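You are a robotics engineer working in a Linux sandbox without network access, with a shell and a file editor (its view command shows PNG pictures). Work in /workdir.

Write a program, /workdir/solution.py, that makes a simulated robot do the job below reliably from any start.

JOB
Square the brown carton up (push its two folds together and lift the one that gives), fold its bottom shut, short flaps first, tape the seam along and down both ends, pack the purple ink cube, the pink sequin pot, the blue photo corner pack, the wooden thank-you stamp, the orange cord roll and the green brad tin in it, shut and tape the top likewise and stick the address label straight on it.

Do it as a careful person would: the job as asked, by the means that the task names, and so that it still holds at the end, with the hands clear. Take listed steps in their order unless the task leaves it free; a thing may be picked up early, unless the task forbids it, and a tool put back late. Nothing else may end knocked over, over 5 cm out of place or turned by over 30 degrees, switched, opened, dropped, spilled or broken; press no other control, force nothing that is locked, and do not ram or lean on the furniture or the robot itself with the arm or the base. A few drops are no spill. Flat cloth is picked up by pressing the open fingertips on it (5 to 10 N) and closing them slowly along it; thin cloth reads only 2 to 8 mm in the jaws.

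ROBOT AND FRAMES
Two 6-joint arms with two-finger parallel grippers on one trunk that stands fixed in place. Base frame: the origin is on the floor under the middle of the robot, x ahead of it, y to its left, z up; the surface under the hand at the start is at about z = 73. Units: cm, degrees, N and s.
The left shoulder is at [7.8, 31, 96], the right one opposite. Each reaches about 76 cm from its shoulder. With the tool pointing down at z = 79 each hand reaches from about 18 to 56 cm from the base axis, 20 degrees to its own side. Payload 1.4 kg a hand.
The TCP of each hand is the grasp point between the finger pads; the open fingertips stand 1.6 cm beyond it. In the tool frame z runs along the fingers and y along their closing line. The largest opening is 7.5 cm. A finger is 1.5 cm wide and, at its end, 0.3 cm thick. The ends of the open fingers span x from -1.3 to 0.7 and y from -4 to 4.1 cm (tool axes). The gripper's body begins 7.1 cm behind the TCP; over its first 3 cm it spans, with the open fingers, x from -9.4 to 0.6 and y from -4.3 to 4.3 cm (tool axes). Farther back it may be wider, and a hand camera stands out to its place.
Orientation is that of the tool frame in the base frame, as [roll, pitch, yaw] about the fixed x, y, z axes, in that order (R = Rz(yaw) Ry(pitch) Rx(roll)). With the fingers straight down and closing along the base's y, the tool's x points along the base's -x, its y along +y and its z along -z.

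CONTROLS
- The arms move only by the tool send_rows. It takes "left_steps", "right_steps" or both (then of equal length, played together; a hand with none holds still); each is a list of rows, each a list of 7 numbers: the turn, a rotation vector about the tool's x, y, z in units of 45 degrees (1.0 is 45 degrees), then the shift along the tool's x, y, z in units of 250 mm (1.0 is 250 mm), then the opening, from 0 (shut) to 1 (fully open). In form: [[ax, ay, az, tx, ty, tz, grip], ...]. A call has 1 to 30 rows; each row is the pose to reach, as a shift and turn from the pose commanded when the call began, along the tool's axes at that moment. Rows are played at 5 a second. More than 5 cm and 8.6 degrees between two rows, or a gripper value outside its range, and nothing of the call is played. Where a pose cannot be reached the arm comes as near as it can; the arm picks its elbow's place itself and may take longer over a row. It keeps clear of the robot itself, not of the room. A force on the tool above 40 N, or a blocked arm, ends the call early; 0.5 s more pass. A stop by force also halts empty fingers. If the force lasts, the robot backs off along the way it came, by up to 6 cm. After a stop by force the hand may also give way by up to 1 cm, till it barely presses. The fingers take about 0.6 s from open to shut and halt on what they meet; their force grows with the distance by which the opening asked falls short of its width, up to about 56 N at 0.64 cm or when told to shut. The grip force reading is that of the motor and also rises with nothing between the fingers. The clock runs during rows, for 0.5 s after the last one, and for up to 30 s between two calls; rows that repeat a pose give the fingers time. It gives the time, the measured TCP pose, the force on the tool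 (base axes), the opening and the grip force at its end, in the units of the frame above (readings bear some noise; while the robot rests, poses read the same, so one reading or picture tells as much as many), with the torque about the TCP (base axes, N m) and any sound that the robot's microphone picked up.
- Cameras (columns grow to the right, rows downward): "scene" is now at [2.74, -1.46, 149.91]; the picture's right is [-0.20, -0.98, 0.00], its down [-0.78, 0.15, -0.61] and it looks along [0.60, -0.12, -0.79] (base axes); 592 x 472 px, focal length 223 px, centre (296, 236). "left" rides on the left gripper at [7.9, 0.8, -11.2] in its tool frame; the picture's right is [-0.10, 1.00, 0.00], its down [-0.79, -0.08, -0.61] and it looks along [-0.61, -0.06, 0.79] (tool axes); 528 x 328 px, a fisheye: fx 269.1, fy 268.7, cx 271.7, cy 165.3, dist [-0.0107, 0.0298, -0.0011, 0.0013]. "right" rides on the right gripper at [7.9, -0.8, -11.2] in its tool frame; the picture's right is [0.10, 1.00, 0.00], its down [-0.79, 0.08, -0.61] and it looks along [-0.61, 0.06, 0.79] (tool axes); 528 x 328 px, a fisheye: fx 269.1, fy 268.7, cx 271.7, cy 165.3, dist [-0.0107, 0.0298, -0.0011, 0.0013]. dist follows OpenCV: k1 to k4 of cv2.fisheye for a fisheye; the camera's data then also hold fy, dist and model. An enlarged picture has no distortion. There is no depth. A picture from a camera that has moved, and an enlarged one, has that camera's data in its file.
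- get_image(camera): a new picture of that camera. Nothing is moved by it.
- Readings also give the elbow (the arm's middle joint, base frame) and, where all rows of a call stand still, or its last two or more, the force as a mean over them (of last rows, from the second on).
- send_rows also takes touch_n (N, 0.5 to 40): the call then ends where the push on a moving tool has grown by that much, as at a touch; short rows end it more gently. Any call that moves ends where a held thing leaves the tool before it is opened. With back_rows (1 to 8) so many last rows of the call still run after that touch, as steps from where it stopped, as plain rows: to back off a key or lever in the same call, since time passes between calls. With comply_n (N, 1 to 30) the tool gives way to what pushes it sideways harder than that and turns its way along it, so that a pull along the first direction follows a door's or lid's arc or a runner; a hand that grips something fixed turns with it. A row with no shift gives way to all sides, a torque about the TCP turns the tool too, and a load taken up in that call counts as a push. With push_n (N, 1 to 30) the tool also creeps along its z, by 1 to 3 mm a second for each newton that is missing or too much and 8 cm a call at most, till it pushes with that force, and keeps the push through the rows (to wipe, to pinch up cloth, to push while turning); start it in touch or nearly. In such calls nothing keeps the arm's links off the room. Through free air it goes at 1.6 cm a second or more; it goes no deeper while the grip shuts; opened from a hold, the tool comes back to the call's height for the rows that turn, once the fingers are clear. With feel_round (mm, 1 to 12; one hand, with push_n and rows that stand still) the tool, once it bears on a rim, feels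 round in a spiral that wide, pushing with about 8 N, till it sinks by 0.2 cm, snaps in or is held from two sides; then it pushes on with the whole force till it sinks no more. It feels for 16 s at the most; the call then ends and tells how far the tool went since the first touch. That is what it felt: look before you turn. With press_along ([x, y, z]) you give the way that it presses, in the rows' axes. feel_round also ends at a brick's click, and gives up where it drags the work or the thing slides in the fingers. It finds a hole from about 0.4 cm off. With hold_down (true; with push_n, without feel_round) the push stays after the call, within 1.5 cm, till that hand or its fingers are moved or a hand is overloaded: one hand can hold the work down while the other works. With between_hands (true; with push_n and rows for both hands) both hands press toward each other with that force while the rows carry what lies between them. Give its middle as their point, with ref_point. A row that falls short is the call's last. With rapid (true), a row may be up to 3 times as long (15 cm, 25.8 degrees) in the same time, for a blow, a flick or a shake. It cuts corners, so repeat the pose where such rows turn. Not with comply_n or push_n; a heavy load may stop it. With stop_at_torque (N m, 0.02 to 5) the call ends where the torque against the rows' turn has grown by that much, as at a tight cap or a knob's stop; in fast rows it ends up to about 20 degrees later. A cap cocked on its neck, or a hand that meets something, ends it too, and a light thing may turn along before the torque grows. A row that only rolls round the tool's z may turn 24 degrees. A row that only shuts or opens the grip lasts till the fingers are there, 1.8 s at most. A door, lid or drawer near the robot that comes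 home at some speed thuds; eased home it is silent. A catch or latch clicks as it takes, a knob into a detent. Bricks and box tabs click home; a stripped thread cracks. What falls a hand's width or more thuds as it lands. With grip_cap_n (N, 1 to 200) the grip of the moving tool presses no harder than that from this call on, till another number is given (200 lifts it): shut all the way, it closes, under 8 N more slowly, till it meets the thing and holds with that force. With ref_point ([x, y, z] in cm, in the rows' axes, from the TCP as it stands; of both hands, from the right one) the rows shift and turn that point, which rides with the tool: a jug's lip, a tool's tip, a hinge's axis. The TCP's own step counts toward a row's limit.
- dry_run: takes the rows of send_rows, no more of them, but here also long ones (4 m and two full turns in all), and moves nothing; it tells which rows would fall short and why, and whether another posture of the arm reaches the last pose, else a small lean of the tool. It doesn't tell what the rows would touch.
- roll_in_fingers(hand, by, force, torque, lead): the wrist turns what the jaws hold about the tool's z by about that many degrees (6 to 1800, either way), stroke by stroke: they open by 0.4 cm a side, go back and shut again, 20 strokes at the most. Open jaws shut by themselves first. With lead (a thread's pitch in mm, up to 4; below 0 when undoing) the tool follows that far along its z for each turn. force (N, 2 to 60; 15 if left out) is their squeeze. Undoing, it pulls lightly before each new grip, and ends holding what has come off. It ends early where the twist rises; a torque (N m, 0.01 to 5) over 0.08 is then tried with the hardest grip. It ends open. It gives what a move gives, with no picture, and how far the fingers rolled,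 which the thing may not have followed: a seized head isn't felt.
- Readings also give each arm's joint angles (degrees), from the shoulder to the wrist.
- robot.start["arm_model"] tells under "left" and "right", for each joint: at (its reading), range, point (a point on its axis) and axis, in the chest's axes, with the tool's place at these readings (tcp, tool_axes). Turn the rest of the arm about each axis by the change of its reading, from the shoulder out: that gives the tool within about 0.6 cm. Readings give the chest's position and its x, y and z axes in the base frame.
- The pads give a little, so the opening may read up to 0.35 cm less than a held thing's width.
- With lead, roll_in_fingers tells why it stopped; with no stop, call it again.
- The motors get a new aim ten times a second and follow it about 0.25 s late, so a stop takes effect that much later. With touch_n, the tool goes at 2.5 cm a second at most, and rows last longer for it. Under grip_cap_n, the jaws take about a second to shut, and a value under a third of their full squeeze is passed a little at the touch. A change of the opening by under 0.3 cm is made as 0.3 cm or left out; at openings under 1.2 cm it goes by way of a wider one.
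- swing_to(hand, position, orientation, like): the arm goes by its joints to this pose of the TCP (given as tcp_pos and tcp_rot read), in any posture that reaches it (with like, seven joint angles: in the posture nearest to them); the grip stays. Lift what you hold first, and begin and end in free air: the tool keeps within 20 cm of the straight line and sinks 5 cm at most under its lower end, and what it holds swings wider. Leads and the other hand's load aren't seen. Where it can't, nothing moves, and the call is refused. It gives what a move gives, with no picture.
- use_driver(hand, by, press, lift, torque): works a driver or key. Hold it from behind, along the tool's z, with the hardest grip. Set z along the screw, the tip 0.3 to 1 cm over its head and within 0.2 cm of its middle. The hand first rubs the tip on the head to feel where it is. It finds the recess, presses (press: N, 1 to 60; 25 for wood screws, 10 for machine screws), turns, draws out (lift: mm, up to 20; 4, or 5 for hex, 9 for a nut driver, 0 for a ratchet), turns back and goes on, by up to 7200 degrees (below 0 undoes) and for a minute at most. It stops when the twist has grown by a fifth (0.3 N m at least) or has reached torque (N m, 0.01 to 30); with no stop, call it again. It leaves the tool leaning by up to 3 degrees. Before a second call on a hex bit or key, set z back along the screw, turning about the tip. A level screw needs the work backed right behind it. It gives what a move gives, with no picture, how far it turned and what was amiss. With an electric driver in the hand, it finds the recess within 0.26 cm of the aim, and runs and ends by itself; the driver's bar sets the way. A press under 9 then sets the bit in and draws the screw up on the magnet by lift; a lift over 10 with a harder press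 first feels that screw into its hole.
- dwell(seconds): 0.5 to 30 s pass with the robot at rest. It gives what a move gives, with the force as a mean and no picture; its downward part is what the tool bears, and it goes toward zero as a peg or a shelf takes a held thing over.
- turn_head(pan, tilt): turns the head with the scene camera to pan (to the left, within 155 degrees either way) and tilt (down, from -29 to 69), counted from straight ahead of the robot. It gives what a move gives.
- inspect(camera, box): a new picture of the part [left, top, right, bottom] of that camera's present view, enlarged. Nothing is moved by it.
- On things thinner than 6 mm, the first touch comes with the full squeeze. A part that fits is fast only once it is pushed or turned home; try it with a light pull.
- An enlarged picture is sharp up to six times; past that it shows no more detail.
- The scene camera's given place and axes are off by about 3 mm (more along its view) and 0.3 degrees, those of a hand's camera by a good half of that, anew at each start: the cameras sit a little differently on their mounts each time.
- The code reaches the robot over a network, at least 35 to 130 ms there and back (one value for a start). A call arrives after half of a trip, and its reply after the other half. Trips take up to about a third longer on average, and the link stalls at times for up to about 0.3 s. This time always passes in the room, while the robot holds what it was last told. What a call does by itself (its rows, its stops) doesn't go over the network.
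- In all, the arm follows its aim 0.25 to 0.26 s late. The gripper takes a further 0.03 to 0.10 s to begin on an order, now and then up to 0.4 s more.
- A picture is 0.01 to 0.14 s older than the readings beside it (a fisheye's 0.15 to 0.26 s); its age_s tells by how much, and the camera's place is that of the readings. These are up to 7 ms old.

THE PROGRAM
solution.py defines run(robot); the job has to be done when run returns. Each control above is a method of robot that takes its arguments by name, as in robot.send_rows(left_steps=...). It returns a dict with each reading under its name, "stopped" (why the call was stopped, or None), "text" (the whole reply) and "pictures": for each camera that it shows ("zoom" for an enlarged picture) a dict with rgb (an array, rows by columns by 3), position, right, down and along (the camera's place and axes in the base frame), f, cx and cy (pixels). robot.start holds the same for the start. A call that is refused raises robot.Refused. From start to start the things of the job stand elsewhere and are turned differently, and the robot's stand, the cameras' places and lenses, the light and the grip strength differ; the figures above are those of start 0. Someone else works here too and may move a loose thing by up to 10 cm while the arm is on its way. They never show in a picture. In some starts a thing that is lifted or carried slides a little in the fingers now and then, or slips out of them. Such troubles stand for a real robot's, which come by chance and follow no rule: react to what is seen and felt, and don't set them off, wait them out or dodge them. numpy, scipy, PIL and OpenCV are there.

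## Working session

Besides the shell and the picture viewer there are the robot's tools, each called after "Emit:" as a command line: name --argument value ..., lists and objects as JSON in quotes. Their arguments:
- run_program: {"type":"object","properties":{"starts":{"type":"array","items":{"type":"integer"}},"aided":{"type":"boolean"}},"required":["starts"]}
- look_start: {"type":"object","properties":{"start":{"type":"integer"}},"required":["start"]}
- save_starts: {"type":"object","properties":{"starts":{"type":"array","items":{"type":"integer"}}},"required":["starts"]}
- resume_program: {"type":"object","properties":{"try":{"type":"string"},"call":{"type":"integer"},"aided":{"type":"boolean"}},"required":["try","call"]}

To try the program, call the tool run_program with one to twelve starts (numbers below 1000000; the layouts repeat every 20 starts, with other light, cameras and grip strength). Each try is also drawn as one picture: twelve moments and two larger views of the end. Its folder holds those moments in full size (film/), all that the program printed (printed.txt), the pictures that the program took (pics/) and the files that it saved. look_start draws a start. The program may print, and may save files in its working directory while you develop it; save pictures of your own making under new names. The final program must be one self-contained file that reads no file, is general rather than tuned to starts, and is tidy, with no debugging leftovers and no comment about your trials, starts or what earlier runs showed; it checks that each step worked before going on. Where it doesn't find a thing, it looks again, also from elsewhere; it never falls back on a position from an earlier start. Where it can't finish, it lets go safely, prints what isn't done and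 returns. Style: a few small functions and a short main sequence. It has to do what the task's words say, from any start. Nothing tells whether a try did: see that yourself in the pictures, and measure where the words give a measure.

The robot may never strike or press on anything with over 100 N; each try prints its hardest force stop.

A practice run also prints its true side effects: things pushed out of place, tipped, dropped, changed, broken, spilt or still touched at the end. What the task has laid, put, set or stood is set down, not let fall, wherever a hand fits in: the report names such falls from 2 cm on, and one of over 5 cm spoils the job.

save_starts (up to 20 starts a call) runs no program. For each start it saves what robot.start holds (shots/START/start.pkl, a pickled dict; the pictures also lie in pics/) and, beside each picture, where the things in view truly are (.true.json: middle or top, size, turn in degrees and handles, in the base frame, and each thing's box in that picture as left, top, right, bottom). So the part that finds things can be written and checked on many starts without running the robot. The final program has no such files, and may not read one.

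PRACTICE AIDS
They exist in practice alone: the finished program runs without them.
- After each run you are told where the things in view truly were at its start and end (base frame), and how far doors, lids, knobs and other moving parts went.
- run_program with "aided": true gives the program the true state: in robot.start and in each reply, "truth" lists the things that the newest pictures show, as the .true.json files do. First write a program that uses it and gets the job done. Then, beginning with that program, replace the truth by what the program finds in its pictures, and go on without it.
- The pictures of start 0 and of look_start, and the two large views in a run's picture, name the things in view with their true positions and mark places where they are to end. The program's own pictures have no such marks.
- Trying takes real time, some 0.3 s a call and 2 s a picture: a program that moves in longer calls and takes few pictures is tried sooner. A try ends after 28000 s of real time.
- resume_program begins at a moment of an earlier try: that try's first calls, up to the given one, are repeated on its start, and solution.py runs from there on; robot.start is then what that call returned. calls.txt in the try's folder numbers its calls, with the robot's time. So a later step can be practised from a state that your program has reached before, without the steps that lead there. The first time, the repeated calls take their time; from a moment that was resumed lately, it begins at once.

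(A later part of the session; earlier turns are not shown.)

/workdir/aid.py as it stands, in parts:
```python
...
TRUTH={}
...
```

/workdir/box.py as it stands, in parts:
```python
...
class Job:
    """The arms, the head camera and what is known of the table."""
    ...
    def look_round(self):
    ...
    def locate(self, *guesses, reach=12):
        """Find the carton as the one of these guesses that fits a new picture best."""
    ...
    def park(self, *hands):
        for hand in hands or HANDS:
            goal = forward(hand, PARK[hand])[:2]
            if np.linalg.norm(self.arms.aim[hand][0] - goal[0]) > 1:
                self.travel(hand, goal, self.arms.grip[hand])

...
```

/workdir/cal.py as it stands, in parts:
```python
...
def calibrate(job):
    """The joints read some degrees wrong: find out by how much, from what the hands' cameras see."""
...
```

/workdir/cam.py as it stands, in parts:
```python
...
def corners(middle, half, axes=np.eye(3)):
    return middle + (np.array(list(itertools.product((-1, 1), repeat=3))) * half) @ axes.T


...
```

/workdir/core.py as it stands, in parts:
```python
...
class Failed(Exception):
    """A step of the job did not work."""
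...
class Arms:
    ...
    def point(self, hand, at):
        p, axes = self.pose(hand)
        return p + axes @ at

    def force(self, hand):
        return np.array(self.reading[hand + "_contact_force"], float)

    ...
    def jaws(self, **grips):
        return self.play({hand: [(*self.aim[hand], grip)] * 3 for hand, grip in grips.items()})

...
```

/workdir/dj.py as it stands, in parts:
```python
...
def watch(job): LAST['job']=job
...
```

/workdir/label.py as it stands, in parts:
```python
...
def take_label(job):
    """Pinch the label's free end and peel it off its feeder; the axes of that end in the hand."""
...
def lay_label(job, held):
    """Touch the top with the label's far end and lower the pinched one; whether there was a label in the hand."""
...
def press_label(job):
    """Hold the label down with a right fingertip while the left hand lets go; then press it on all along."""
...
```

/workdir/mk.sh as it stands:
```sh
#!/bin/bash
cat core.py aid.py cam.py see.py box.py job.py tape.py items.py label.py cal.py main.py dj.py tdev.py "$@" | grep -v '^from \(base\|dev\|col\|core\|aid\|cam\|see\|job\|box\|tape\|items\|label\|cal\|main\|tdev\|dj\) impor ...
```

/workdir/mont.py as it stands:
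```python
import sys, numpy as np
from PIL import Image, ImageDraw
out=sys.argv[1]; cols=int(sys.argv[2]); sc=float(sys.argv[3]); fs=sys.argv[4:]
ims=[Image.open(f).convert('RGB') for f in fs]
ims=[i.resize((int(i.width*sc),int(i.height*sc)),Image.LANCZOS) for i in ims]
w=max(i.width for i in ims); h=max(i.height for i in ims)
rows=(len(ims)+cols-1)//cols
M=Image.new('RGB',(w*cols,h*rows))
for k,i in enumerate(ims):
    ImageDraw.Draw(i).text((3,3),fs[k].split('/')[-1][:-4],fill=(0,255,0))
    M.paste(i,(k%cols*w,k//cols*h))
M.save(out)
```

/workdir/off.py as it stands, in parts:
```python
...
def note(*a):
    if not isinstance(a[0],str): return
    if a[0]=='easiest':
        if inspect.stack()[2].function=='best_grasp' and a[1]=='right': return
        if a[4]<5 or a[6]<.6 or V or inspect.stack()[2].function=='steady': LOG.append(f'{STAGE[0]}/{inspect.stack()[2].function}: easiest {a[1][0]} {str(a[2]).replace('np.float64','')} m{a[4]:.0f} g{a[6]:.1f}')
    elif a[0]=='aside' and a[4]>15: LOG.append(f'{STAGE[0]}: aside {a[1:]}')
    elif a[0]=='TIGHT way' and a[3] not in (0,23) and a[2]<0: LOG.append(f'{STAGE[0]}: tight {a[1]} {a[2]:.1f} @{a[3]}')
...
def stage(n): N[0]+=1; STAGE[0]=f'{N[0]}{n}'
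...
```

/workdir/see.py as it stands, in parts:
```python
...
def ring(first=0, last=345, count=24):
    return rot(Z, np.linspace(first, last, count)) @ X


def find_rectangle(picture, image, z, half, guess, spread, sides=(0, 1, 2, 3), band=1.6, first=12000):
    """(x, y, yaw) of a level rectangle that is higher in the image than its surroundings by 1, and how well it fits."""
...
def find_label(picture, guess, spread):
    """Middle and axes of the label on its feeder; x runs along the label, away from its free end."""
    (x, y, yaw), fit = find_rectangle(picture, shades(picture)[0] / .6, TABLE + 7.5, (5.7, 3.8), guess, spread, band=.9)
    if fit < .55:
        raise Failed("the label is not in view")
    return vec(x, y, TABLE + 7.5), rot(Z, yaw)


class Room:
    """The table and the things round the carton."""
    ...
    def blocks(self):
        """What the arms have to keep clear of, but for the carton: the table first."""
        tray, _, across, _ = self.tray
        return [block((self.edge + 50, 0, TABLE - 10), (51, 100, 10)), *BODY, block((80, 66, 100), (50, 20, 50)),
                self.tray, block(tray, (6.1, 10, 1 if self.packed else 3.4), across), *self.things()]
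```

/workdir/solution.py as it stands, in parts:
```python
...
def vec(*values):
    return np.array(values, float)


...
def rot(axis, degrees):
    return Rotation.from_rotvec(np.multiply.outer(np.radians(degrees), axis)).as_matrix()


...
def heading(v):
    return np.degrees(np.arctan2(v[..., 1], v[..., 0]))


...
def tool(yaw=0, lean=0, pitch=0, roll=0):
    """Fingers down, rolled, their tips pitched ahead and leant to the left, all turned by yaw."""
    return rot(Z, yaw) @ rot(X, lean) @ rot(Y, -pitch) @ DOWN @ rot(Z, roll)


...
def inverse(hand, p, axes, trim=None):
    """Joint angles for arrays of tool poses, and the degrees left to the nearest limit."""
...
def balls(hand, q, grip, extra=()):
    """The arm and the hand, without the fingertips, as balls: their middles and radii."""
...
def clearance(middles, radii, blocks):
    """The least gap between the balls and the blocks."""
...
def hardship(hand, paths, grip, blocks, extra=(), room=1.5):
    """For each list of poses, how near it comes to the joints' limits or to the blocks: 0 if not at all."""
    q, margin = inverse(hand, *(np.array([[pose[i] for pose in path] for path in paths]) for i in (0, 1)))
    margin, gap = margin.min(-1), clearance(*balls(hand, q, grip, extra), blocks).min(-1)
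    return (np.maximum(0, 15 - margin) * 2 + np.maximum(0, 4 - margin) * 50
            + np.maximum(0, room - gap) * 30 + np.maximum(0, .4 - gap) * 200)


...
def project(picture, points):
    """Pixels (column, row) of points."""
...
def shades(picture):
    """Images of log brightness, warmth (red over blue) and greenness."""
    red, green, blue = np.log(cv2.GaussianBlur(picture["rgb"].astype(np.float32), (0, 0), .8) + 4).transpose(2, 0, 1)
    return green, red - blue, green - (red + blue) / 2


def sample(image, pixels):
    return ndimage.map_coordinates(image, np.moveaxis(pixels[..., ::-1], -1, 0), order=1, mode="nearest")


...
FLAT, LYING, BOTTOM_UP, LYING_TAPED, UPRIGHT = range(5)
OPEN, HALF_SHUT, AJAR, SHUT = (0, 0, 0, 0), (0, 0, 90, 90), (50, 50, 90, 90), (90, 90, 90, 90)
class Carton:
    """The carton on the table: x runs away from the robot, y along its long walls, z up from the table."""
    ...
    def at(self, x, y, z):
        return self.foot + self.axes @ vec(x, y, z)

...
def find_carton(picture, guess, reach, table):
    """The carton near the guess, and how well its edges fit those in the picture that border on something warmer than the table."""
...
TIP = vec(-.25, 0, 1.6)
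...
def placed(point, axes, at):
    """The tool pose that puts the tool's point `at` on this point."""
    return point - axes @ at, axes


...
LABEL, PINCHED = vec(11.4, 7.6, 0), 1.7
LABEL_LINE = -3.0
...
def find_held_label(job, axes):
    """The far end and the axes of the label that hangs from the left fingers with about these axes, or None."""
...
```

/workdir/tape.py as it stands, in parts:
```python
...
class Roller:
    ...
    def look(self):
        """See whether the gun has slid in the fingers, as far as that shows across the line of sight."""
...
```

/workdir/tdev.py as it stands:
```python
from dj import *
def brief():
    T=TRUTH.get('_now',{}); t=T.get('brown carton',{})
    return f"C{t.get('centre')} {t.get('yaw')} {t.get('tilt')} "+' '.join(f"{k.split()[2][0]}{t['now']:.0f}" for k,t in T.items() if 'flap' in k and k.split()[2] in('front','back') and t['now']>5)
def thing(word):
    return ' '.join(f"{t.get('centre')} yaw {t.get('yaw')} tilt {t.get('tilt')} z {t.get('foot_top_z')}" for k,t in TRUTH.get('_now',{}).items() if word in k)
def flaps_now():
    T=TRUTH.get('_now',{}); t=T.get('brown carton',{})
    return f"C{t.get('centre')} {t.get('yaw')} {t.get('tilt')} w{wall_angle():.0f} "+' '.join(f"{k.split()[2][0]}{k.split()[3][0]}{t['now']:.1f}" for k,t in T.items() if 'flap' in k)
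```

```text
truly, at the start (base frame, cm): brown carton middle [53.8, -13.7, 73.2], turned -104.0 degrees; purple ink cube middle [46.7, 20.4, 74.6], turned -82.0 degrees; brown carton inside top [49.5, -12.6, 80.8], turned -104.0 degrees; pink sequin pot middle [48.2, 12.9, 74.8], turned -77.0 degrees; blue photo corner pack middle [49.8, 5.5, 74.7], turned -81.0 degrees; wooden thank-you stamp middle [54.1, 21.9, 74.7], turned -76.0 degrees; orange cord roll middle [55.7, 14.5, 74.9], turned -80.0 degrees; green brad tin middle [57.2, 7.0, 74.5], turned -75.0 degrees; address label middle [69.3, 8.6, 80.5], turned -103.0 degrees; brown carton front bottom flap middle [45.2, -11.5, 73.2], turned to 0.0 degrees (shut 90.0, open 0.0); window handle middle [49.4, 47.9, 110.7], turned to 0.0 degrees (shut 0.0, open 90.0); brown carton left bottom flap middle [46.4, -8.2, 73.8], turned to 0.0 degrees (shut 90.0, open 0.0); brown carton back bottom flap middle [41.4, -26.0, 74.1], turned to 0.0 degrees (shut 90.0, open 0.0); brown carton right bottom flap middle [40.9, -29.5, 73.4], turned to -0.0 degrees (shut 90.0, open 0.0); brown carton left wall middle [54.7, -10.3, 73.8], turned to 2.0 degrees (shut 90.0, open 0.0); brown carton back wall middle [50.0, -28.3, 74.1], turned to 178.0 degrees (shut 90.0, open 0.0)
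truly, at the end (base frame, cm): brown carton middle [54.2, -15.1, 78.2], turned -54.0 degrees; purple ink cube middle [48.6, -11.7, 74.9], turned -139.0 degrees; brown carton inside top [48.0, -19.6, 73.8], turned -54.0 degrees; pink sequin pot middle [50.9, -26.0, 75.1], turned -119.0 degrees; blue photo corner pack middle [44.4, -17.1, 75.0], turned -144.0 degrees; wooden thank-you stamp middle [53.5, -20.5, 75.0], turned -55.0 degrees; orange cord roll middle [50.5, -16.2, 74.9], turned -11.0 degrees; green brad tin middle [47.6, -21.7, 74.4], turned -179.0 degrees; address label middle [45.4, -22.0, 83.5], turned -145.0 degrees; brown carton back wall middle [42.1, -24.6, 78.2], turned to 92.5 degrees (shut 90.0, open 0.0); brown carton back top flap middle [45.2, -22.3, 83.3], turned to 90.2 degrees (shut 90.0, open 0.0)
truly, parts that move: brown carton front bottom flap turns from 90 (shut) to 0 (open) degrees: 0 at the start, -0.8 to 90.3 on the way, 90 at the end; window handle turns from 0 (shut) to 90 (open) degrees: 0 at the start, 0 to 0 on the way, 0 at the end; brown carton left bottom flap turns from 90 (shut) to 0 (open) degrees: 0 at the start, 0 to 140 on the way, 89.7 at the end; brown carton back bottom flap turns from 90 (shut) to 0 (open) degrees: 0 at the start, -4.1 to 90.3 on the way, 90 at the end; brown carton right bottom flap turns from 90 (shut) to 0 (open) degrees: -0 at the start, -0 to 146.9 on the way, 89.7 at the end; brown carton left wall turns from 90 (shut) to 0 (open) degrees: 2 at the start, 2 to 135 on the way, 87.5 at the end; brown carton back wall turns from 90 (shut) to 0 (open) degrees: 178 at the start, 45 to 178 on the way, 92.5 at the end; brown carton left top flap turns from 90 (shut) to 0 (open) degrees: 0 at the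 start, -1.4 to 145.8 on the way, 89.9 at the end
The carton is packed, taped and labelled.

start 137: the program ran to its end; ended at 1546 s after 725 calls; force stops 1, the hardest at 40 N; side effects: none; picture: runs/118_start137/film.png
truly, at the start (base frame, cm): brown carton middle [35.0, -24.9, 73.2], turned -107.0 degrees; purple ink cube middle [29.6, 1.9, 74.6], turned 64.0 degrees; brown carton inside top [30.8, -23.6, 80.8], turned -107.0 degrees; pink sequin pot middle [32.4, 8.9, 74.8], turned 69.0 degrees; blue photo corner pack middle [35.3, 16.0, 74.7], turned 65.0 degrees; wooden thank-you stamp middle [22.5, 4.8, 74.7], turned 70.0 degrees; orange cord roll middle [25.4, 11.8, 74.9], turned 66.0 degrees; green brad tin middle [28.3, 18.9, 74.5], turned 71.0 degrees; address label middle [46.5, 9.2, 80.5], turned -98.0 degrees; supplies tray middle [28.9, 10.4, 73.5], turned 68.0 degrees; brown carton left wall middle [36.1, -21.6, 73.8], turned to 2.0 degrees (shut 90.0, open 0.0); brown carton left bottom flap middle [27.9, -19.1, 73.8], turned to 0.0 degrees (shut 90.0, open 0.0); brown carton front bottom flap middle [26.5, -22.3, 73.2], turned to 0.0 degrees (shut 90.0, open 0.0); brown carton left top flap middle [44.2, -24.1, 73.8], turned to 0.0 degrees (shut 90.0, open 0.0); label feeder middle [49.1, 8.9, 76.7], turned -98.0 degrees; brown carton front top flap middle [43.5, -27.5, 73.2], turned to 0.0 degrees (shut 90.0, open 0.0)
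truly, at the end (base frame, cm): brown carton middle [48.0, -14.4, 78.2], turned -53.0 degrees; purple ink cube middle [41.5, -11.0, 74.9], turned 45.0 degrees; brown carton inside top [41.9, -19.1, 73.8], turned -53.0 degrees; pink sequin pot middle [45.1, -25.4, 75.1], turned 114.0 degrees; wooden thank-you stamp middle [48.2, -20.0, 75.0], turned 126.0 degrees; orange cord roll middle [44.5, -15.2, 74.9], turned -39.0 degrees; green brad tin middle [42.0, -21.4, 74.6], turned 138.0 degrees; address label middle [39.6, -21.5, 83.5], turned -142.0 degrees; supplies tray middle [29.1, 10.2, 73.5], turned 67.0 degrees; teal tape gun middle [37.9, -60.3, 75.9], turned -3.0 degrees; brown carton back wall middle [36.1, -24.2, 78.2], turned to 92.6 degrees (shut 90.0, open 0.0); brown carton back top flap middle [39.2, -21.9, 83.3], turned to 90.2 degrees (shut 90.0, open 0.0); brown carton right top flap middle [46.4, -25.3, 82.9], turned to 89.9 degrees (shut 90.0, open 0.0); label feeder middle [49.1, 8.9, 76.7], turned -98.0 degrees; brown carton right wall middle [48.8, -28.3, 78.2], turned to 87.4 degrees (shut 90.0, open 0.0)
truly, parts that move: brown carton left wall turns from 90 (shut) to 0 (open) degrees: 2 at the start, 2 to 132.3 on the way, 87.4 at the end; brown carton left bottom flap turns from 90 (shut) to 0 (open) degrees: 0 at the start, 0 to 145.2 on the way, 89.7 at the end; brown carton front bottom flap turns from 90 (shut) to 0 (open) degrees: 0 at the start, 0 to 90.4 on the way, 90 at the end; brown carton left top flap turns from 90 (shut) to 0 (open) degrees: 0 at the start, -1.4 to 146.7 on the way, 89.9 at the end; brown carton front top flap turns from 90 (shut) to 0 (open) degrees: 0 at the start, -1.5 to 90.3 on the way, 90.2 at the end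; window handle turns from 0 (shut) to 90 (open) degrees: 0 at the start, 0 to 0 on the way, 0 at the end; brown carton back wall turns from 90 (shut) to 0 (open) degrees: 178 at the start, 47.7 to 178 on the way, 92.6 at the end; brown carton back bottom flap turns from 90 (shut) to 0 (open) degrees: 0 at the start, -24.9 to 90.3 on the way, 90 at the end
The carton is packed, taped and labelled.
```

```bash
cd /workdir; cat label.py; tail -50 runs/118_start138/calls.txt | tr '\n' ';'; L=""; for s in 100 120 121 125 126 128 130 132 135 139 137; do L="$L $(ls runs/118_start$s/pics/*_zoom.png | tail -3 | head -1)"; done; python3 mont.py /tmp/m.png 4 0.7 $L; python3 mont.py /tmp/n.png 4 0.7 $(ls runs/118_start138/pics/*.png | tail -12); grep -h -i "force\|stop" runs/118_start13[78]/calls.txt | head
```

```text
from items import *


# ---------------------------------------------------------------- the label

LABEL, PINCHED = vec(11.4, 7.6, 0), 1.7
LABEL_LINE = -3.0


def take_label(job):
    """Pinch the label's free end and peel it off its feeder; the axes of that end in the hand."""
    arms, (middle, along) = job.arms, job.room.label
    picture = job.eye.look(corners(middle, (18, 18, 2)))
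    middle, along = job.room.label = find_label(picture, vec(*middle[:2], heading(along @ X)), (11, 11, 20))

    def poses(slope, twist):
        axes = along @ tool(twist, 0, 90 - slope, -90)
        return [placed(middle + along @ vec(PINCHED - LABEL[0] / 2 - back, 0, z), axes, TIP) for back, z in ((4, 0), (0, 0), (4, 8))]

    slope, twist = easiest("left", ((15, 20, 25, 30, 35), (0, -10, -20)), poses, .45, job.blocks(), lambda slope, twist: slope - twist)
    before, at, lifted = poses(slope, twist)
    job.travel("left", before, .45)
    arms.settle({"left": before})
    arms.shift(1, left=at[0] - before[0])
    arms.jaws(left=0)
    note("pinched", thing("address"), arms.point("left", TIP), arms.force("left"))
    arms.shift(1, left=lifted[0] - at[0])
    note("lifted", thing("address"), arms.point("left", TIP))
    return at[1].T @ along @ rot(Z, twist) @ rot(Y, slope) @ rot(Z, -twist)


def find_held_label(job, axes):
    """The far end and the axes of the label that hangs from the left fingers with about these axes, or None."""
    pinch, steps = job.arms.point("left", TIP), np.linspace(0, 1, 12)[:, None]
    length = LABEL[0] - PINCHED
    picture = job.eye.look(corners(pinch + axes @ X * length / 2, (9, 9, 5)))
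    coolness = -shades(picture)[1] / .15
    outlines = [(coolness, vec(1, s * LABEL[1] / 2, 0) + steps * (length - 1.5) * X, s * Y[None]) for s in (1, -1)]
    outlines.append((coolness, vec(length, -3.4, 0) + steps * 6.8 * Y, X[None]))
    pinch, axes, fit = fit_pose(picture, outlines, pinch, axes, (2.5, 2.5, .3, 12, 12, 12))
    note("held label", pinch + axes @ X * (length - 5.7), heading(axes @ X), heading(axes @ Y) - 90, np.degrees(np.arccos(axes[2, 2])), thing("address"))
    return (pinch + axes @ X * length, axes) if fit > .4 else None


def lay_label(job, held):
    """Touch the top with the label's far end and lower the pinched one; whether there was a label in the hand."""
    arms, carton = job.arms, job.carton
    along, goal = carton.axes @ rot(Z, -90), carton.at(LABEL_LINE, -LABEL[0] / 2, carton.top)
    above = placed(goal + along @ vec(-7.2, 0, 9.3), along @ rot(Y, 27) @ held.T, TIP)
    job.travel("left", (above[0] + 4 * Z, above[1]), 0)
    arms.shift(1.5, left=-4 * Z)
    arms.settle({"left": above})
    seen = find_held_label(job, along @ rot(Y, 43))
    if seen:
        end, label = seen
        turn = rot(Z, carton.yaw - heading(label @ Y))
        (p, axes), pinch = arms.aim["left"], arms.point("left", TIP)
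        span, hand = turn @ (pinch - end) @ along, turn @ (p - pinch)
        first = heading(vec(-span[0], span[2]))
        arc = [goal + hand + along @ rot(Y, slope - first) @ span for slope in np.linspace(first, 5, 6)]
        arms.play({"left": [(p, turn @ axes) for p in [arc[0] + 2 * Z] + arc]}, .8)
        note("laid", thing("address"), goal - 5.7 * along @ X, heading(along @ X), arms.force("left"), arms.point("left", TIP) - goal)
    return bool(seen)


def press_label(job):
    """Hold the label down with a right fingertip while the left hand lets go; then press it on all along."""
    arms, carton = job.arms, job.carton

    def poses(lean, pitch):
        return [placed(carton.at(LABEL_LINE, y, carton.top + 3), tool(carton.yaw, lean, pitch), TIP) for y in (0, -4.4, 4.4)]

    above = poses(*easiest("right", ((35, 25), (0, 8, 16, 24)), poses, 0, job.blocks(), lambda lean, pitch: pitch / 3 - lean))[0]
    job.travel("right", above, 0)
    arms.settle({"right": (above[0] - 1.5 * Z, above[1])})
    arms.touch_down("right", CORNER)
    arms.shift(right=-.5 * Z)
    note("pressed", thing("address"), arms.force("right"))
    arms.jaws(left=.15)
    arms.shift(.6, left=carton.axes @ vec(0, 4.5, 2.2))
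    note("let go", thing("address"), arms.force("left"))
    job.park("left")
    p, axes = arms.aim["right"]
    dabs = [(p + carton.axes @ vec(0, y, z), axes) for y in (0, 2.2, 4.4, -2.2, -4.4) for z in (3.5, 1, 0, 0, 0, 3.5)]
    arms.play({"right": dabs[4:]}, 1.5)
    job.park("right")


def stick_label(job):
    job.locate(job.carton)
    for _ in range(3):
        if lay_label(job, take_label(job)):
            break
        job.arms.jaws(left=.3)
        job.park("left")
    else:
        raise Failed("the label does not come off its feeder")
    press_label(job)
    job.locate(job.carton)
    carton = job.carton
    middle = carton.at(LABEL_LINE, 0, carton.top)
    picture = job.eye.look(corners(middle, (12, 14, 1)))
    place, fit = find_rectangle(picture, -shades(picture)[1] / .15, middle[2], LABEL[:2] / 2, vec(*middle[:2], carton.yaw - 90), (4, 4, 20))
    note("label", place, fit * 100, thing("address"))
    if fit < .4 or abs(place[2] - carton.yaw + 90) > 8:
        raise Failed("the label is not straight on the top")
757 1670.8 s send_rows;758 1676.3 s send_rows;759 1676.5 s inspect;760 1676.6 s inspect;761 1677.9 s inspect;762 1678.1 s inspect;763 1679.4 s inspect;764 1685.6 s send_rows;765 1686.5 s send_rows;766 1688.0 s send_rows;767 1689.3 s send_rows;768 1691.8 s send_rows;769 1697.3 s send_rows;770 1698.6 s send_rows;771 1699.5 s send_rows;772 1700.4 s send_rows;773 1700.6 s inspect;774 1705.8 s send_rows;775 1711.4 s send_rows;776 1712.3 s send_rows;777 1713.2 s send_rows;778 1714.0 s send_rows;779 1714.9 s send_rows;780 1715.8 s send_rows;781 1716.6 s send_rows;782 1717.5 s send_rows;783 1718.3 s send_rows;784 1719.2 s send_rows;785 1720.7 s send_rows;786 1723.2 s send_rows;787 1729.3 s send_rows;788 1735.9 s send_rows;789 1740.0 s send_rows;790 1745.5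 s send_rows;791 1745.7 s inspect;792 1746.8 s inspect;793 1747.1 s inspect;794 1752.8 s send_rows;795 1753.7 s send_rows;796 1756.7 s send_rows;797 1758.2 s send_rows;798 1759.7 s send_rows;799 1760.9 s send_rows;800 1766.5 s send_rows;801 1767.8 s send_rows;802 1770.3 s send_rows;803 1771.7 s send_rows;804 1773.4 s send_rows;805 1779.0 s send_rows;806 1779.2 s inspect;
```

View /tmp/m.png

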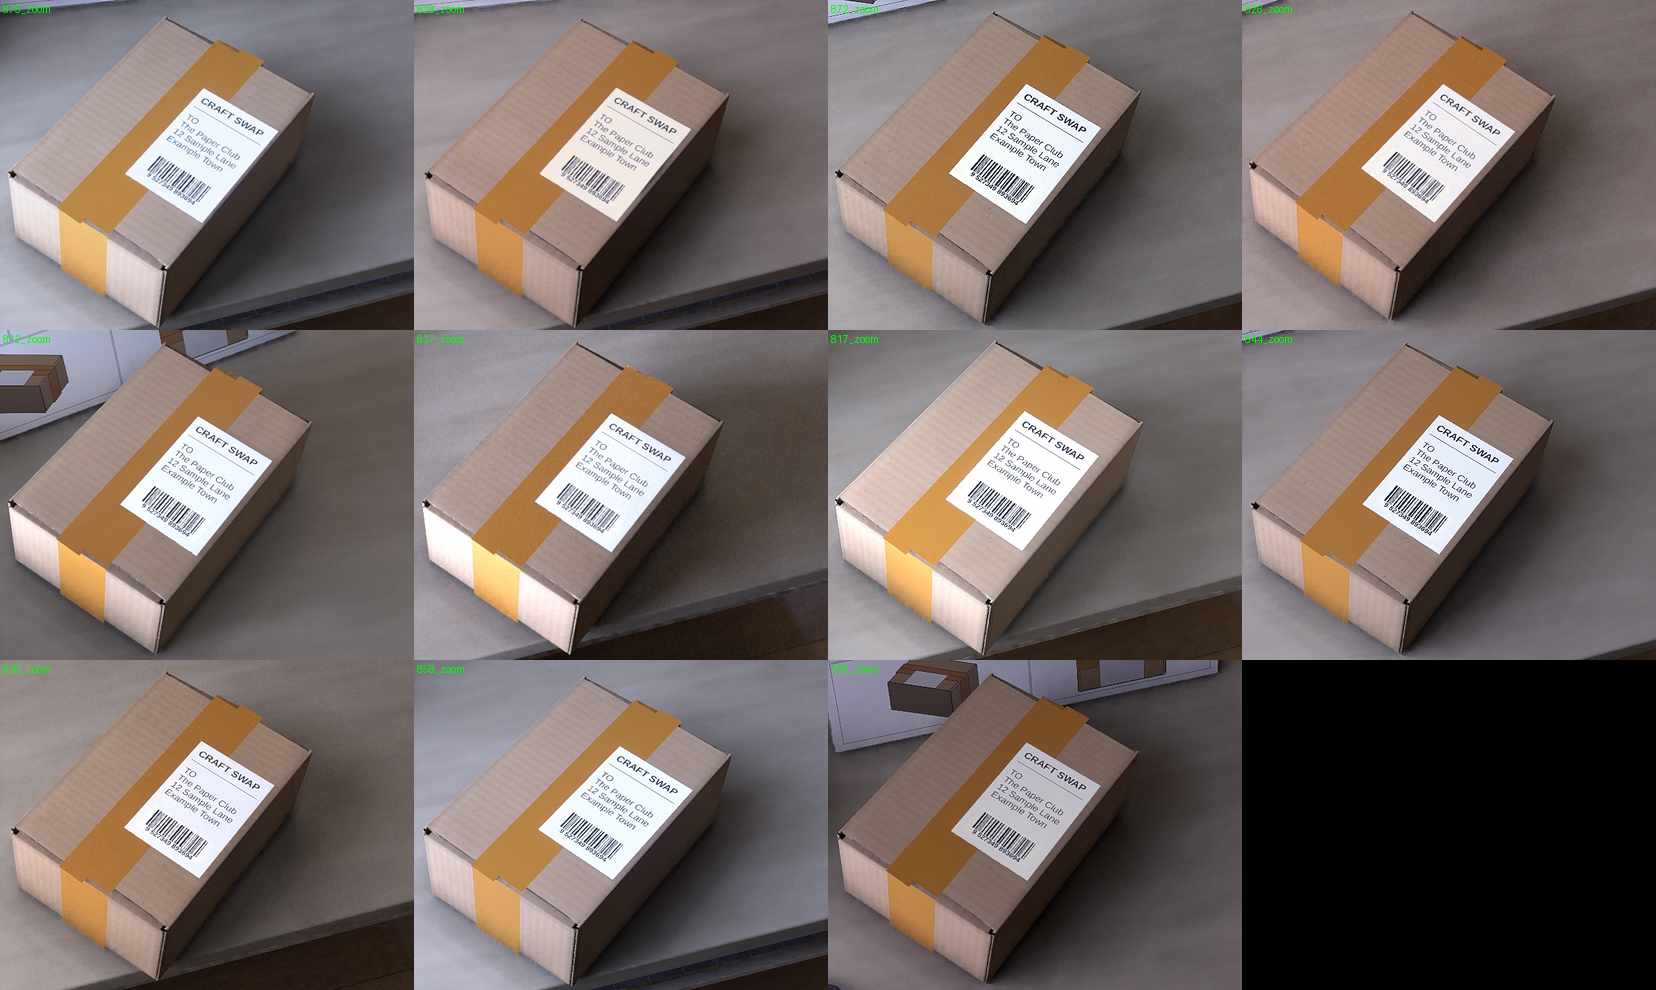

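View /tmp/n.png

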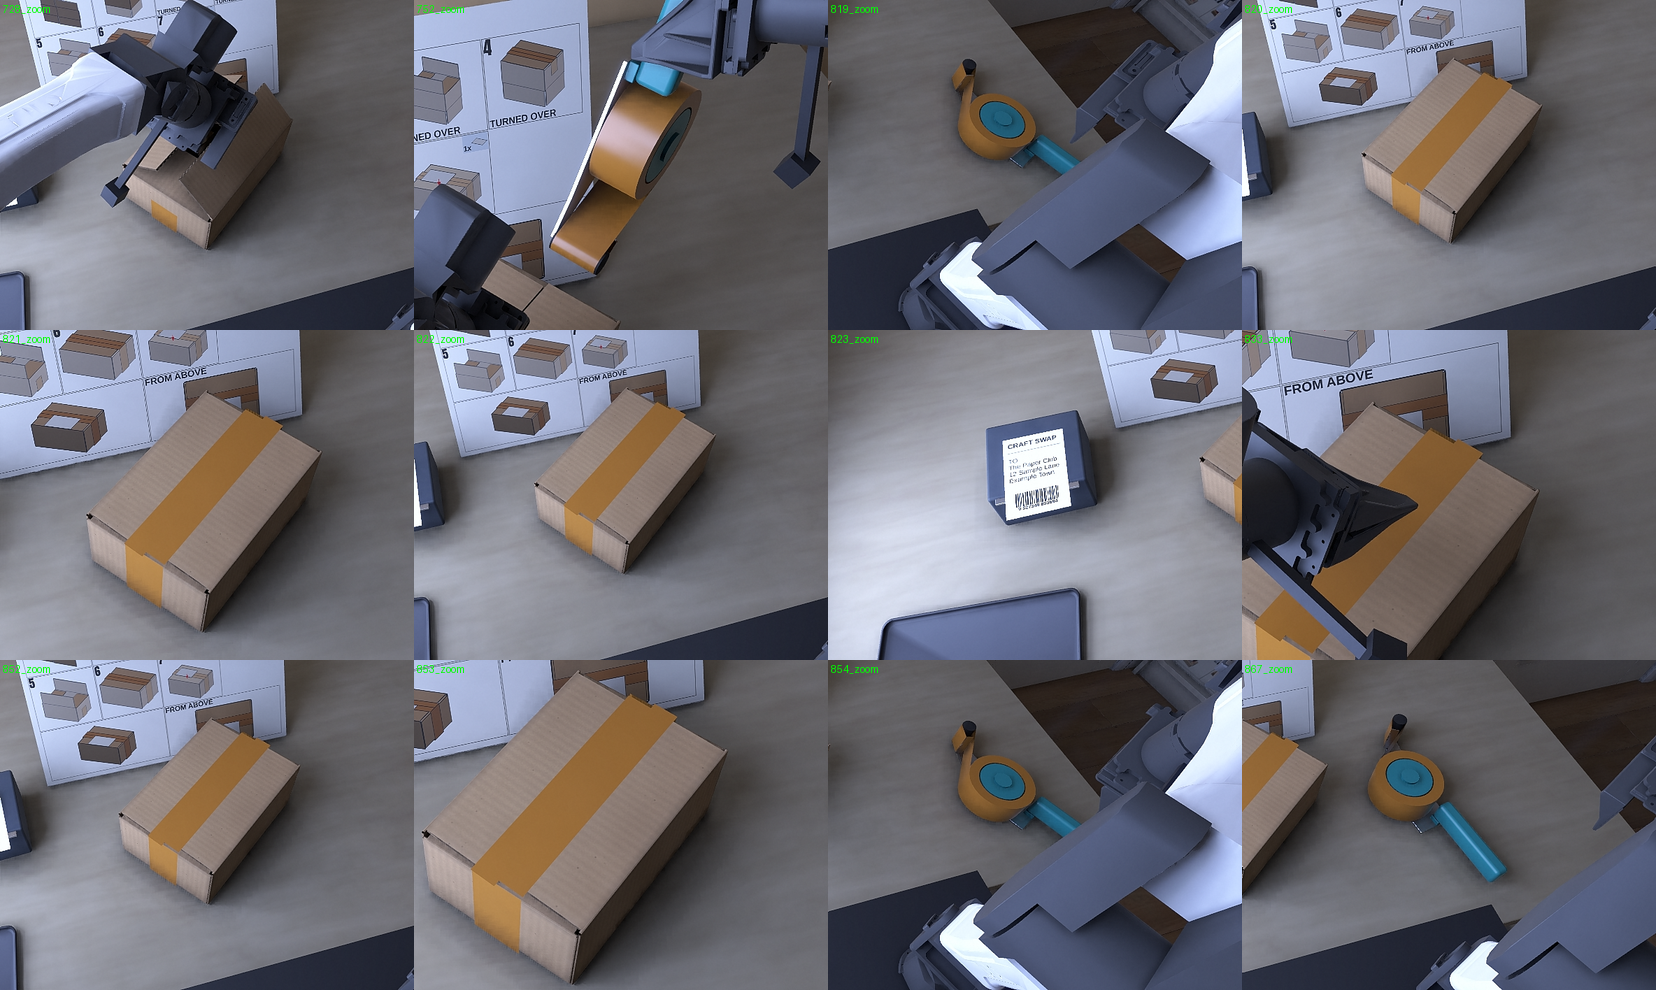

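```bash
cd /workdir && sed -n '/^def find_label/,/^def /p;/^def fit_pose/,/^def /p' see.py cam.py; grep -h "pinched\|lifted\|held label" runs/11[12]_start*/log.txt | cut -c1-170 | head -30; ls -d runs/1[01]*_start{18,38,58,78,98} 2>/dev/null; cat > /tmp/c.py <<'E'
import sys,json,glob; sys.path.insert(0,'/workdir')
import solution as S
from solution import *
from PIL import Image
np.set_printoptions(precision=1,suppress=True,linewidth=160)
def load(p):
    d=json.load(open(p[:-4]+'.json')); d={k:(np.array(v) if isinstance(v,list) else v) for k,v in d.items()}; d['rgb']=np.array(Image.open(p).convert('RGB')); return d
D='/workdir/runs/118_start138/pics/'
room=Room(load(D+'007_zoom.png')); print(room.label[0],heading(room.label[1]@X),room.edge)
m,al=room.label=find_label(load(D+'823_zoom.png'),vec(*room.label[0][:2],heading(room.label[1]@X)),(11,11,20)); print(m,heading(al@X))
room.packed=True
B=room.blocks()+Carton(41.9,-19.2,37,UPRIGHT,SHUT).blocks()
def poses(slope, twist):
    axes = al @ tool(twist, 0, 90 - slope, -90)
    return [placed(m + al @ vec(PINCHED - LABEL[0] / 2 - back, 0, z), axes, TIP) for back, z in ((4, 0), (0, 0), (4, 8))]
for s in (15,20,25,30,35):
  for t in (0,-10,-20):
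    P=poses(s,t); q,mg=inverse('left',np.array([p[0] for p in P]),np.array([p[1] for p in P]))
    print(s,t,mg,clearance(*balls('left',q,.45),B),hardship('left',[P],.45,B)+s-t)
E
python3 /tmp/c.py
```

```text
def fit_pose(picture, outlines, origin, axes, spread):
    """Origin and axes, near these, at which a thing's outlines (image, points, outward) fit best, and how well."""
    def moved(changes):
        return origin + changes[..., :3], Rotation.from_rotvec(changes[..., 3:], degrees=True).as_matrix() @ axes

    def score(changes, coarseness):
        origins, turned = moved(changes)
        turned = turned.transpose(0, 2, 1)
        fits = [contrast(picture, image, origins[:, None] + points @ turned, outward @ turned * coarseness)
                for image, points, outward in outlines]
        return np.mean(fits, 0) - ((changes / spread) ** 2).sum(1) * .009

    change, fit = search(score, np.zeros(6), spread, 12000, 24)
    note("pose", change, fit * 100)
    return *moved(change), fit


def find_held_gun(picture, origin, axes):
def find_label(picture, guess, spread):
    """Middle and axes of the label on its feeder; x runs along the label, away from its free end."""
    (x, y, yaw), fit = find_rectangle(picture, shades(picture)[0] / .6, TABLE + 7.5, (5.7, 3.8), guess, spread, band=.9)
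    if fit < .55:
        raise Failed("the label is not in view")
    return vec(x, y, TABLE + 7.5), rot(Z, yaw)


class Room:
    """The table and the things round the carton."""

    def __init__(self, picture):
        light, warmth, _ = shades(picture)
        grid = np.stack(np.meshgrid(np.arange(15, 60, .25), np.arange(-70, 30), [TABLE], indexing="ij"), -1)[:, :, 0]
        profile = np.median(sample(light, project(picture, grid)), 1)
        self.edge = 16.3 + np.argmax(profile[4:] - profile[:-4]) / 4
        self.warmth = np.percentile(sample(warmth, project(picture, grid[grid[:, 0, 0] > self.edge])), 40)
        self.gun = find_gun(picture)
        if not self.gun:
            raise Failed("the tape gun is not in view")
        self.label = find_label(picture, vec(self.edge + 28, 12, 0), (14, 18, 35))
        (x, y, yaw), _ = find_rectangle(picture, -light / .6, TABLE + .8, (7.9, 11.6), vec(self.edge + 13, 16, 0), (12, 18, 90), first=24000)
        self.tray = block((x, y, TABLE), (7.9, 11.6, 1), rot(Z, yaw))
        coolness = np.maximum(self.warmth + .03 - warmth, 0) / .12
        (x, y, yaw), _ = find_rectangle(picture, coolness, TABLE, (2, 21), vec(self.edge + 42, -18, 0), (12, 22, 30), (0, 0, 0, 1, 3), 1.2)
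        leaning = rot(Z, yaw) @ rot(Y, 30)
        self.card = block(vec(x, y, TABLE) + leaning @ vec(-.1, 0, 13.8), (2, 22, 16), leaning)
        self.packed, self.gun_there = False, True

    def things(self):
        """The card, the label on its feeder and the tape gun, unless it is in the hand."""
        (label, along), (origin, axes) = self.label, self.gun
        things = [self.card, block(label + along @ vec(2.6, 0, -3.8), (5.9, 6, 3.8), along), block(label, (5.7, 3.8, .1), along)]
        if self.gun_there:
            things += [block(origin + axes @ vec(3.7, .85, 2.7), (5, 2.1, 2.8), axes @ rot(Z, a)) for a in (0, 45, 90, 135)]
            things += [block(origin + axes @ vec(-8.9, -1.7, 2.9), (6.5, 1.2, 1.7), axes),
                       block(origin + axes @ vec(12, -2.5, 2.8), (4.5, 1.5, 2.8), axes @ rot(Z, -55))]
        return things

    def blocks(self):
        """What the arms have to keep clear of, but for the carton: the table first."""
        tray, _, across, _ = self.tray
        return [block((self.edge + 50, 0, TABLE - 10), (51, 100, 10)), *BODY, block((80, 66, 100), (50, 20, 50)),
                self.tray, block(tray, (6.1, 10, 1 if self.packed else 3.4), across), *self.things()]
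from core import *


# ---------------------------------------------------------------- cameras

GRAIN = .15


def project(picture, points):
[770] pinched [68.8, 4.6, 81.0] yaw -105.0 tilt 0 z [80.5, 81.6] [65.7  4.9 81. ] [-2.9  0.9  1.8]
[771] lifted [64.3, 6.0, 86.5] yaw -105.0 tilt 29 z [83.9, 89.0] [61.7  5.9 88.5]
[775] held label [ 47.1 -23.8  90. ] -56.2 -57.4 41.0 [46.4, -23.1, 89.7] yaw -147.0 tilt 41 z [86.2, 93.2]
[757] pinched [61.6, 14.3, 81.3] yaw -110.0 tilt 0 z [80.5, 82.0] [58.7 15.1 81.2] [-2.   0.3  2.9]
[758] lifted [56.5, 16.0, 85.9] yaw -110.0 tilt 38 z [82.6, 89.2] [54.6 16.8 88.4]
[761] held label [ 40.5 -22.9  90.2] -54.4 -55.4 40.3 [39.9, -22.4, 89.8] yaw -144.0 tilt 41 z [86.3, 93.3]
[795] pinched [58.1, 13.2, 81.2] yaw -79.0 tilt 0 z [80.5, 81.8] [54.7 12.2 81.3] [-1.6 -0.1  2.8]
[796] lifted [53.2, 12.5, 86.2] yaw -79.0 tilt 34 z [83.3, 89.1] [50.6 11.5 88.6]
[800] held label [ 40.8 -23.1  90.1] -54.7 -55.6 40.6 [40.0, -23.1, 89.6] yaw -145.0 tilt 41 z [86.1, 93.2]
[758] pinched [59.3, 7.5, 81.1] yaw -95.0 tilt 0 z [80.5, 81.7] [56.1  8.2 81.3] [-2.6  0.1  2.1]
[759] lifted [54.3, 8.0, 86.0] yaw -96.0 tilt 34 z [83.0, 88.9] [51.8  8.4 88.5]
[763] held label [ 40.7 -22.4  90.1] -52.7 -53.7 40.3 [40.3, -22.4, 89.6] yaw -143.0 tilt 42 z [86.1, 93.2]
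[774] pinched [54.3, 12.8, 81.3] yaw -93.0 tilt 0 z [80.5, 82.1] [51.3 13.4 81.4] [-1.5  0.5  1.5]
[775] lifted [48.9, 13.1, 86.0] yaw -93.0 tilt 38 z [82.7, 89.3] [46.8 13.5 88.6]
[778] held label [ 40.2 -22.4  90.4] -55.1 -55.0 37.0 [39.6, -23.0, 89.9] yaw -143.0 tilt 41 z [86.4, 93.4]
[797] pinched [61.5, 14.0, 81.1] yaw -90.0 tilt 0 z [80.5, 81.8] [58.  13.4 81.3] [-2.7  0.4  2.5]
[798] lifted [56.6, 14.3, 86.0] yaw -90.0 tilt 34 z [83.1, 89.0] [53.8 13.5 88.5]
[804] held label [ 40.6 -22.3  90.2] -54.0 -54.6 40.7 [40.2, -21.5, 89.7] yaw -144.0 tilt 41 z [86.2, 93.3]
[783] pinched [64.5, 13.7, 81.0] yaw -96.0 tilt 0 z [80.5, 81.5] [60.2 14.1 81.1] [-1.9 -0.3  2.1]
[784] lifted [59.9, 14.4, 86.4] yaw -97.0 tilt 29 z [84.0, 88.9] [56.2 14.5 88.6]
[787] held label [ 40.6 -22.8  90.2] -54.4 -54.6 39.6 [41.0, -23.0, 89.7] yaw -143.0 tilt 42 z [86.2, 93.3]
[785] pinched [46.9, 13.9, 81.7] yaw -92.0 tilt 3 z [80.5, 82.8] [43.2 13.9 81.5] [-1.3  1.   4. ]
[786] lifted [40.9, 14.1, 85.4] yaw -94.0 tilt 46 z [81.2, 89.6] [38.6 13.9 88.5]
[790] held label [ 40.8 -22.9  90.1] -54.5 -55.1 40.2 [40.4, -22.7, 89.7] yaw -144.0 tilt 41 z [86.3, 93.2]
[748] pinched [61.6, 14.2, 81.3] yaw -110.0 tilt 0 z [80.5, 82.1] [57.7 15.5 81.2] [-1.7  1.3  3.1]
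[749] lifted [56.7, 15.7, 86.0] yaw -110.0 tilt 38 z [82.8, 89.3] [53.8 16.9 88.5]
[752] held label [ 41.8 -22.5  90.1] -53.5 -54.2 40.8 [41.8, -22.6, 89.8] yaw -143.0 tilt 41 z [86.3, 93.3]
[877] pinched [64.5, 13.7, 81.1] yaw -96.0 tilt 0 z [80.5, 81.7] [60.6 14.2 81. ] [-1.3 -0.6  0.9]
[878] lifted [59.6, 14.3, 86.2] yaw -97.0 tilt 34 z [83.3, 89.1] [56.6 14.5 88.5]
[882] held label [ 41.  -20.6  90.5] -51.4 -53.0 33.6 [41.5, -21.4, 89.7] yaw -142.0 tilt 41 z [86.2, 93.2]
runs/111_start78
[47.  14.  80.5] -0.030138569765895823 20.05
[47.  14.  80.5] -0.21943588734398076
15 0 [-26.2 -16.4   4.3] [-5.4 -2.3  1.9] [2978.6]
15 -10 [-33.4 -20.7  -1.1] [-5.6 -1.9  1. ] [3403.4]
15 -20 [-33.3 -19.6  -1.8] [-4.6 -0.7  1.2] [3175.2]
20 0 [-11.9  -3.4   6.1] [-3.2 -1.5  2.5] [1733.4]
20 -10 [-19.9  -8.2   4. ] [-3.6 -1.1  1.6] [2255.1]
20 -20 [-20.1  -7.3   4.5] [-3.6  0.   1.9] [2257.6]
25 0 [ 3.6 10.2  9. ] [-1.1  0.3  3.6] [453.]
25 -10 [-4.5  5.2  6.9] [-1.5  0.5  2.7] [978.4]
25 -20 [-5.   5.9  7.4] [-1.4  1.5  3. ] [974.1]
30 0 [ 9.2 12.6  9.2] [0.9 2.4 5.1] [58.2]
30 -10 [ 8.6 16.9 10.7] [0.6 2.6 4.2] [79.6]
30 -20 [ 9.3 18.1 11.2] [0.9 2.3 4.4] [80.7]
35 0 [ 7.6 11.1  7.6] [3.  2.9 6.7] [49.7]
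35 -10 [10.7 19.2 15.1] [2.7 2.7 5.9] [53.5]
35 -20 [11.5 20.4 15.6] [3.  2.3 6.2] [62.]
```

```bash
cd /workdir && grep -h "==== tidy_up" runs/11[12]_start*/log.txt | head -24 | awk '{printf "%s ",$5}'; echo; for d in runs/118_start*; do echo $d $(stat -c %y $d/pics/007_zoom.png $d/film.png | cut -c12-19); done; grep -H "==== tidy_up\|==== stick" runs/09[6-9]_start*/log.txt runs/10[0-4]_start*/log.txt | head -12; cat > /tmp/d.py <<'E'
import sys,json,glob; sys.path.insert(0,'/workdir')
from solution import *
from PIL import Image
from multiprocessing import Pool
np.set_printoptions(precision=2,suppress=True,linewidth=160)
def load(p):
    d=json.load(open(p[:-4]+'.json')); d={k:(np.array(v) if isinstance(v,list) else v) for k,v in d.items()}; d['rgb']=np.array(Image.open(p).convert('RGB')); return d
def one(D):
    fs=sorted(glob.glob(D+'/pics/*_zoom.png')); num=[int(f[-12:-9]) for f in fs]
    i=max(k for k in range(1,len(fs)-1) if 15<=num[k+1]-num[k]<=26 and 7<=num[k]-num[k-1]<=13)
    room=Room(load(D+'/pics/007_zoom.png'))
    c,f=find_carton(load(fs[i-2]),Carton(44,-20,36,UPRIGHT,SHUT),12,room.warmth)
    along, goal = c.axes @ rot(Z, -90), c.at(LABEL_LINE, -LABEL[0] / 2, c.top)
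    pic=load(fs[i])
    class A: point=lambda s,*a: goal + along @ vec(-7.2, 0, 9.3)
    class E: look=lambda s,p: pic
    class J: arms=A(); eye=E()
    r=find_held_label(J(),along@rot(Y,43))
    if not r: return D,None
    end,ax=r
    face=np.array([end+ax@vec(-x,y,0) for x in np.arange(.5,8) for y in np.arange(-3,3.1)])
    l,w,_=shades(pic); w=sample(w,project(pic,face))
    return D[-8:],num[i],round(float(np.median(w)-room.warmth),2),round(float(np.median(sample(l,project(pic,face)))),2)
for r in Pool(4).map(one,[d for d in sorted(glob.glob('/workdir/runs/11[68]_start*')) if not d.endswith('116_start100')]): print(r)
E
timeout 100 python3 /tmp/d.py
```

```text
2691 2492 2626 2498 2757 2646 2612 2629 2526 2889 2637 2546 2735 2488 2396 2522 2439 2509 2439 2450 
runs/118_start100 00:00:00 00:00:00
runs/118_start120 00:00:00 00:00:00
runs/118_start121 00:00:00 00:00:00
runs/118_start125 00:00:00 00:00:00
runs/118_start126 00:00:00 00:00:00
runs/118_start128 00:00:00 00:00:00
runs/118_start130 00:00:00 00:00:00
runs/118_start132 00:00:00 00:00:00
runs/118_start135 00:00:00 00:00:00
runs/118_start137 00:00:00 00:00:00
runs/118_start138 00:00:00 00:00:00
runs/118_start139 00:00:00 00:00:00
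runs/103_start1/log.txt:[740] ==== stick_label wall 3255 cpu 60
runs/103_start1/log.txt:[770] ==== tidy_up wall 3432 cpu 62
('start102', 835, -0.12, 5.09)
('start103', 763, -0.03, 5.15)
('start104', 817, -0.09, 4.94)
('start107', 790, -0.1, 4.87)
('start109', 812, -0.1, 4.8)
('start111', 771, -0.09, 5.2)
('start113', 845, -0.06, 5.02)
('start114', 798, -0.08, 4.66)
('start116', 834, -0.06, 5.04)
('start117', 743, -0.03, 4.83)
('start119', 834, -0.13, 5.01)
('start100', 857, -0.11, 5.18)
('start120', 809, -0.09, 5.08)
('start121', 853, -0.09, 5.0)
('start125', 807, -0.08, 5.0)
('start126', 793, -0.06, 5.1)
('start128', 809, 0.04, 4.96)
('start130', 800, -0.1, 5.24)
('start132', 824, -0.1, 4.92)
('start135', 911, -0.09, 5.0)
('start137', 747, -0.09, 4.63)
('start138', 833, 0.29, 4.57)
('start139', 838, -0.15, 5.1)
```

```bash
cd /workdir && cp label.py label_v2.py && python3 - <<'E'
s=open('label.py').read()
a=s.index('def stick_label')
new='''def label_on_top(job):
    """By how many degrees the label lies turned on the carton's top, or None if it is not there."""
    job.locate(job.carton)
    carton = job.carton
    middle = carton.at(LABEL_LINE, 0, carton.top)
    picture = job.eye.look(corners(middle, (12, 14, 1)))
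    warmth = shades(picture)[1]
    (x, y, yaw), fit = find_rectangle(picture, -warmth / .15, middle[2], LABEL[:2] / 2, vec(*middle[:2], carton.yaw - 90), (4, 4, 20))
    face = np.median(sample(warmth, project(picture, vec(x, y, middle[2]) + 2.5 * ring())))
    note("label", x, y, yaw, fit * 100, (face - job.room.warmth) * 100, thing("address"))
    return yaw - carton.yaw + 90 if fit > .4 and face < job.room.warmth + .17 else None


def stick_label(job):
    job.locate(job.carton)
    for _ in range(4):
        if not lay_label(job, take_label(job)):
            job.arms.jaws(left=.3)
            job.park("left")
            continue
        press_label(job)
        turn = label_on_top(job)
        if turn is None:
            continue
        if abs(turn) > 8:
            raise Failed("the label is not straight on the top")
        return
    raise Failed("the label does not come off its feeder")
'''
open('label.py','w').write(s[:a]+new)
E
python3 build.py final_v3.py && cat > /tmp/e.py <<'E'
import sys,json,glob; sys.path.insert(0,'/workdir')
from final_v3 import *
from PIL import Image
from multiprocessing import Pool
def load(p):
    d=json.load(open(p[:-4]+'.json')); d={k:(np.array(v) if isinstance(v,list) else v) for k,v in d.items()}; d['rgb']=np.array(Image.open(p).convert('RGB')); return d
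def one(D):
    fs=sorted(glob.glob(D+'/pics/*_zoom.png')); num=[int(f[-12:-9]) for f in fs]
    i=max(k for k in range(1,len(fs)-1) if 15<=num[k+1]-num[k]<=26 and 7<=num[k]-num[k-1]<=13)
    room=Room(load(D+'/pics/007_zoom.png')); pics=[load(fs[i+1]),load(fs[i+2])]
    c,f=find_carton(load(fs[i-2]),Carton(44,-20,36,UPRIGHT,SHUT),12,room.warmth)
    class E: look=lambda s,p: pics.pop(0)
    job=Job.__new__(Job); job.eye,job.room,job.carton=E(),room,c
    return D[-8:],label_on_top(job)
print(Pool(4).map(one,[d for d in sorted(glob.glob('/workdir/runs/11[68]_start*')) if not d.endswith('116_start100')]))
E
timeout 100 python3 /tmp/e.py
cat > t6.py <<'E'
from tdev import *
import traceback
def run(robot):
    job=Job(robot); watch(job)
    try:
        job.look_round(); calibrate(job); arms=job.arms; job.room.packed=True
        shift=arms.shift
        def spy(*a,**k):
            note('before',thing('address'),arms.point('left',TIP),arms.force('left')); r=shift(*a,**k)
            note('after',thing('address'),thing('feeder'),arms.point('left',TIP),arms.force('left')); return r
        arms.shift=spy
        stage('TEST')
        for _ in range(2):
            take_label(job)
            if TRUTH['_now']['address label']['centre'][2]>82.5: break
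            arms.jaws(left=.3); job.park('left')
    except Exception as e:
        note(traceback.format_exc()); print('CRASH',repr(e))
E
./mk.sh t6.py
```

```text
2018 lines; suspicious: []
[('start102', np.float64(1.2973172426947883)), ('start103', np.float64(0.10952152762209266)), ('start104', np.float64(1.6977373901474948)), ('start107', np.float64(-0.30290702279681625)), ('start109', np.float64(-1.022593415002845)), ('start111', np.float64(-0.012396952678003004)), ('start113', np.float64(0.5438552618605428)), ('start114', np.float64(0.879224649970908)), ('start116', np.float64(1.119491651192746)), ('start117', np.float64(-0.015085057691266002)), ('start119', np.float64(-0.12659847730324714)), ('start100', np.float64(0.36122049211661533)), ('start120', np.float64(0.9981860107849201)), ('start121', np.float64(0.907744895496478)), ('start125', np.float64(0.22632342397892558)), ('start126', np.float64(0.40317055794071166)), ('start128', np.float64(0.6712546177380148)), ('start130', np.float64(1.1833725066719296)), ('start132', np.float64(0.15471017344108873)), ('start135', np.float64(-0.16315973515669668)), ('start137', np.float64(-0.2107954341657603)), ('start138', None), ('start139', np.float64(-0.6223400424715777))]
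```

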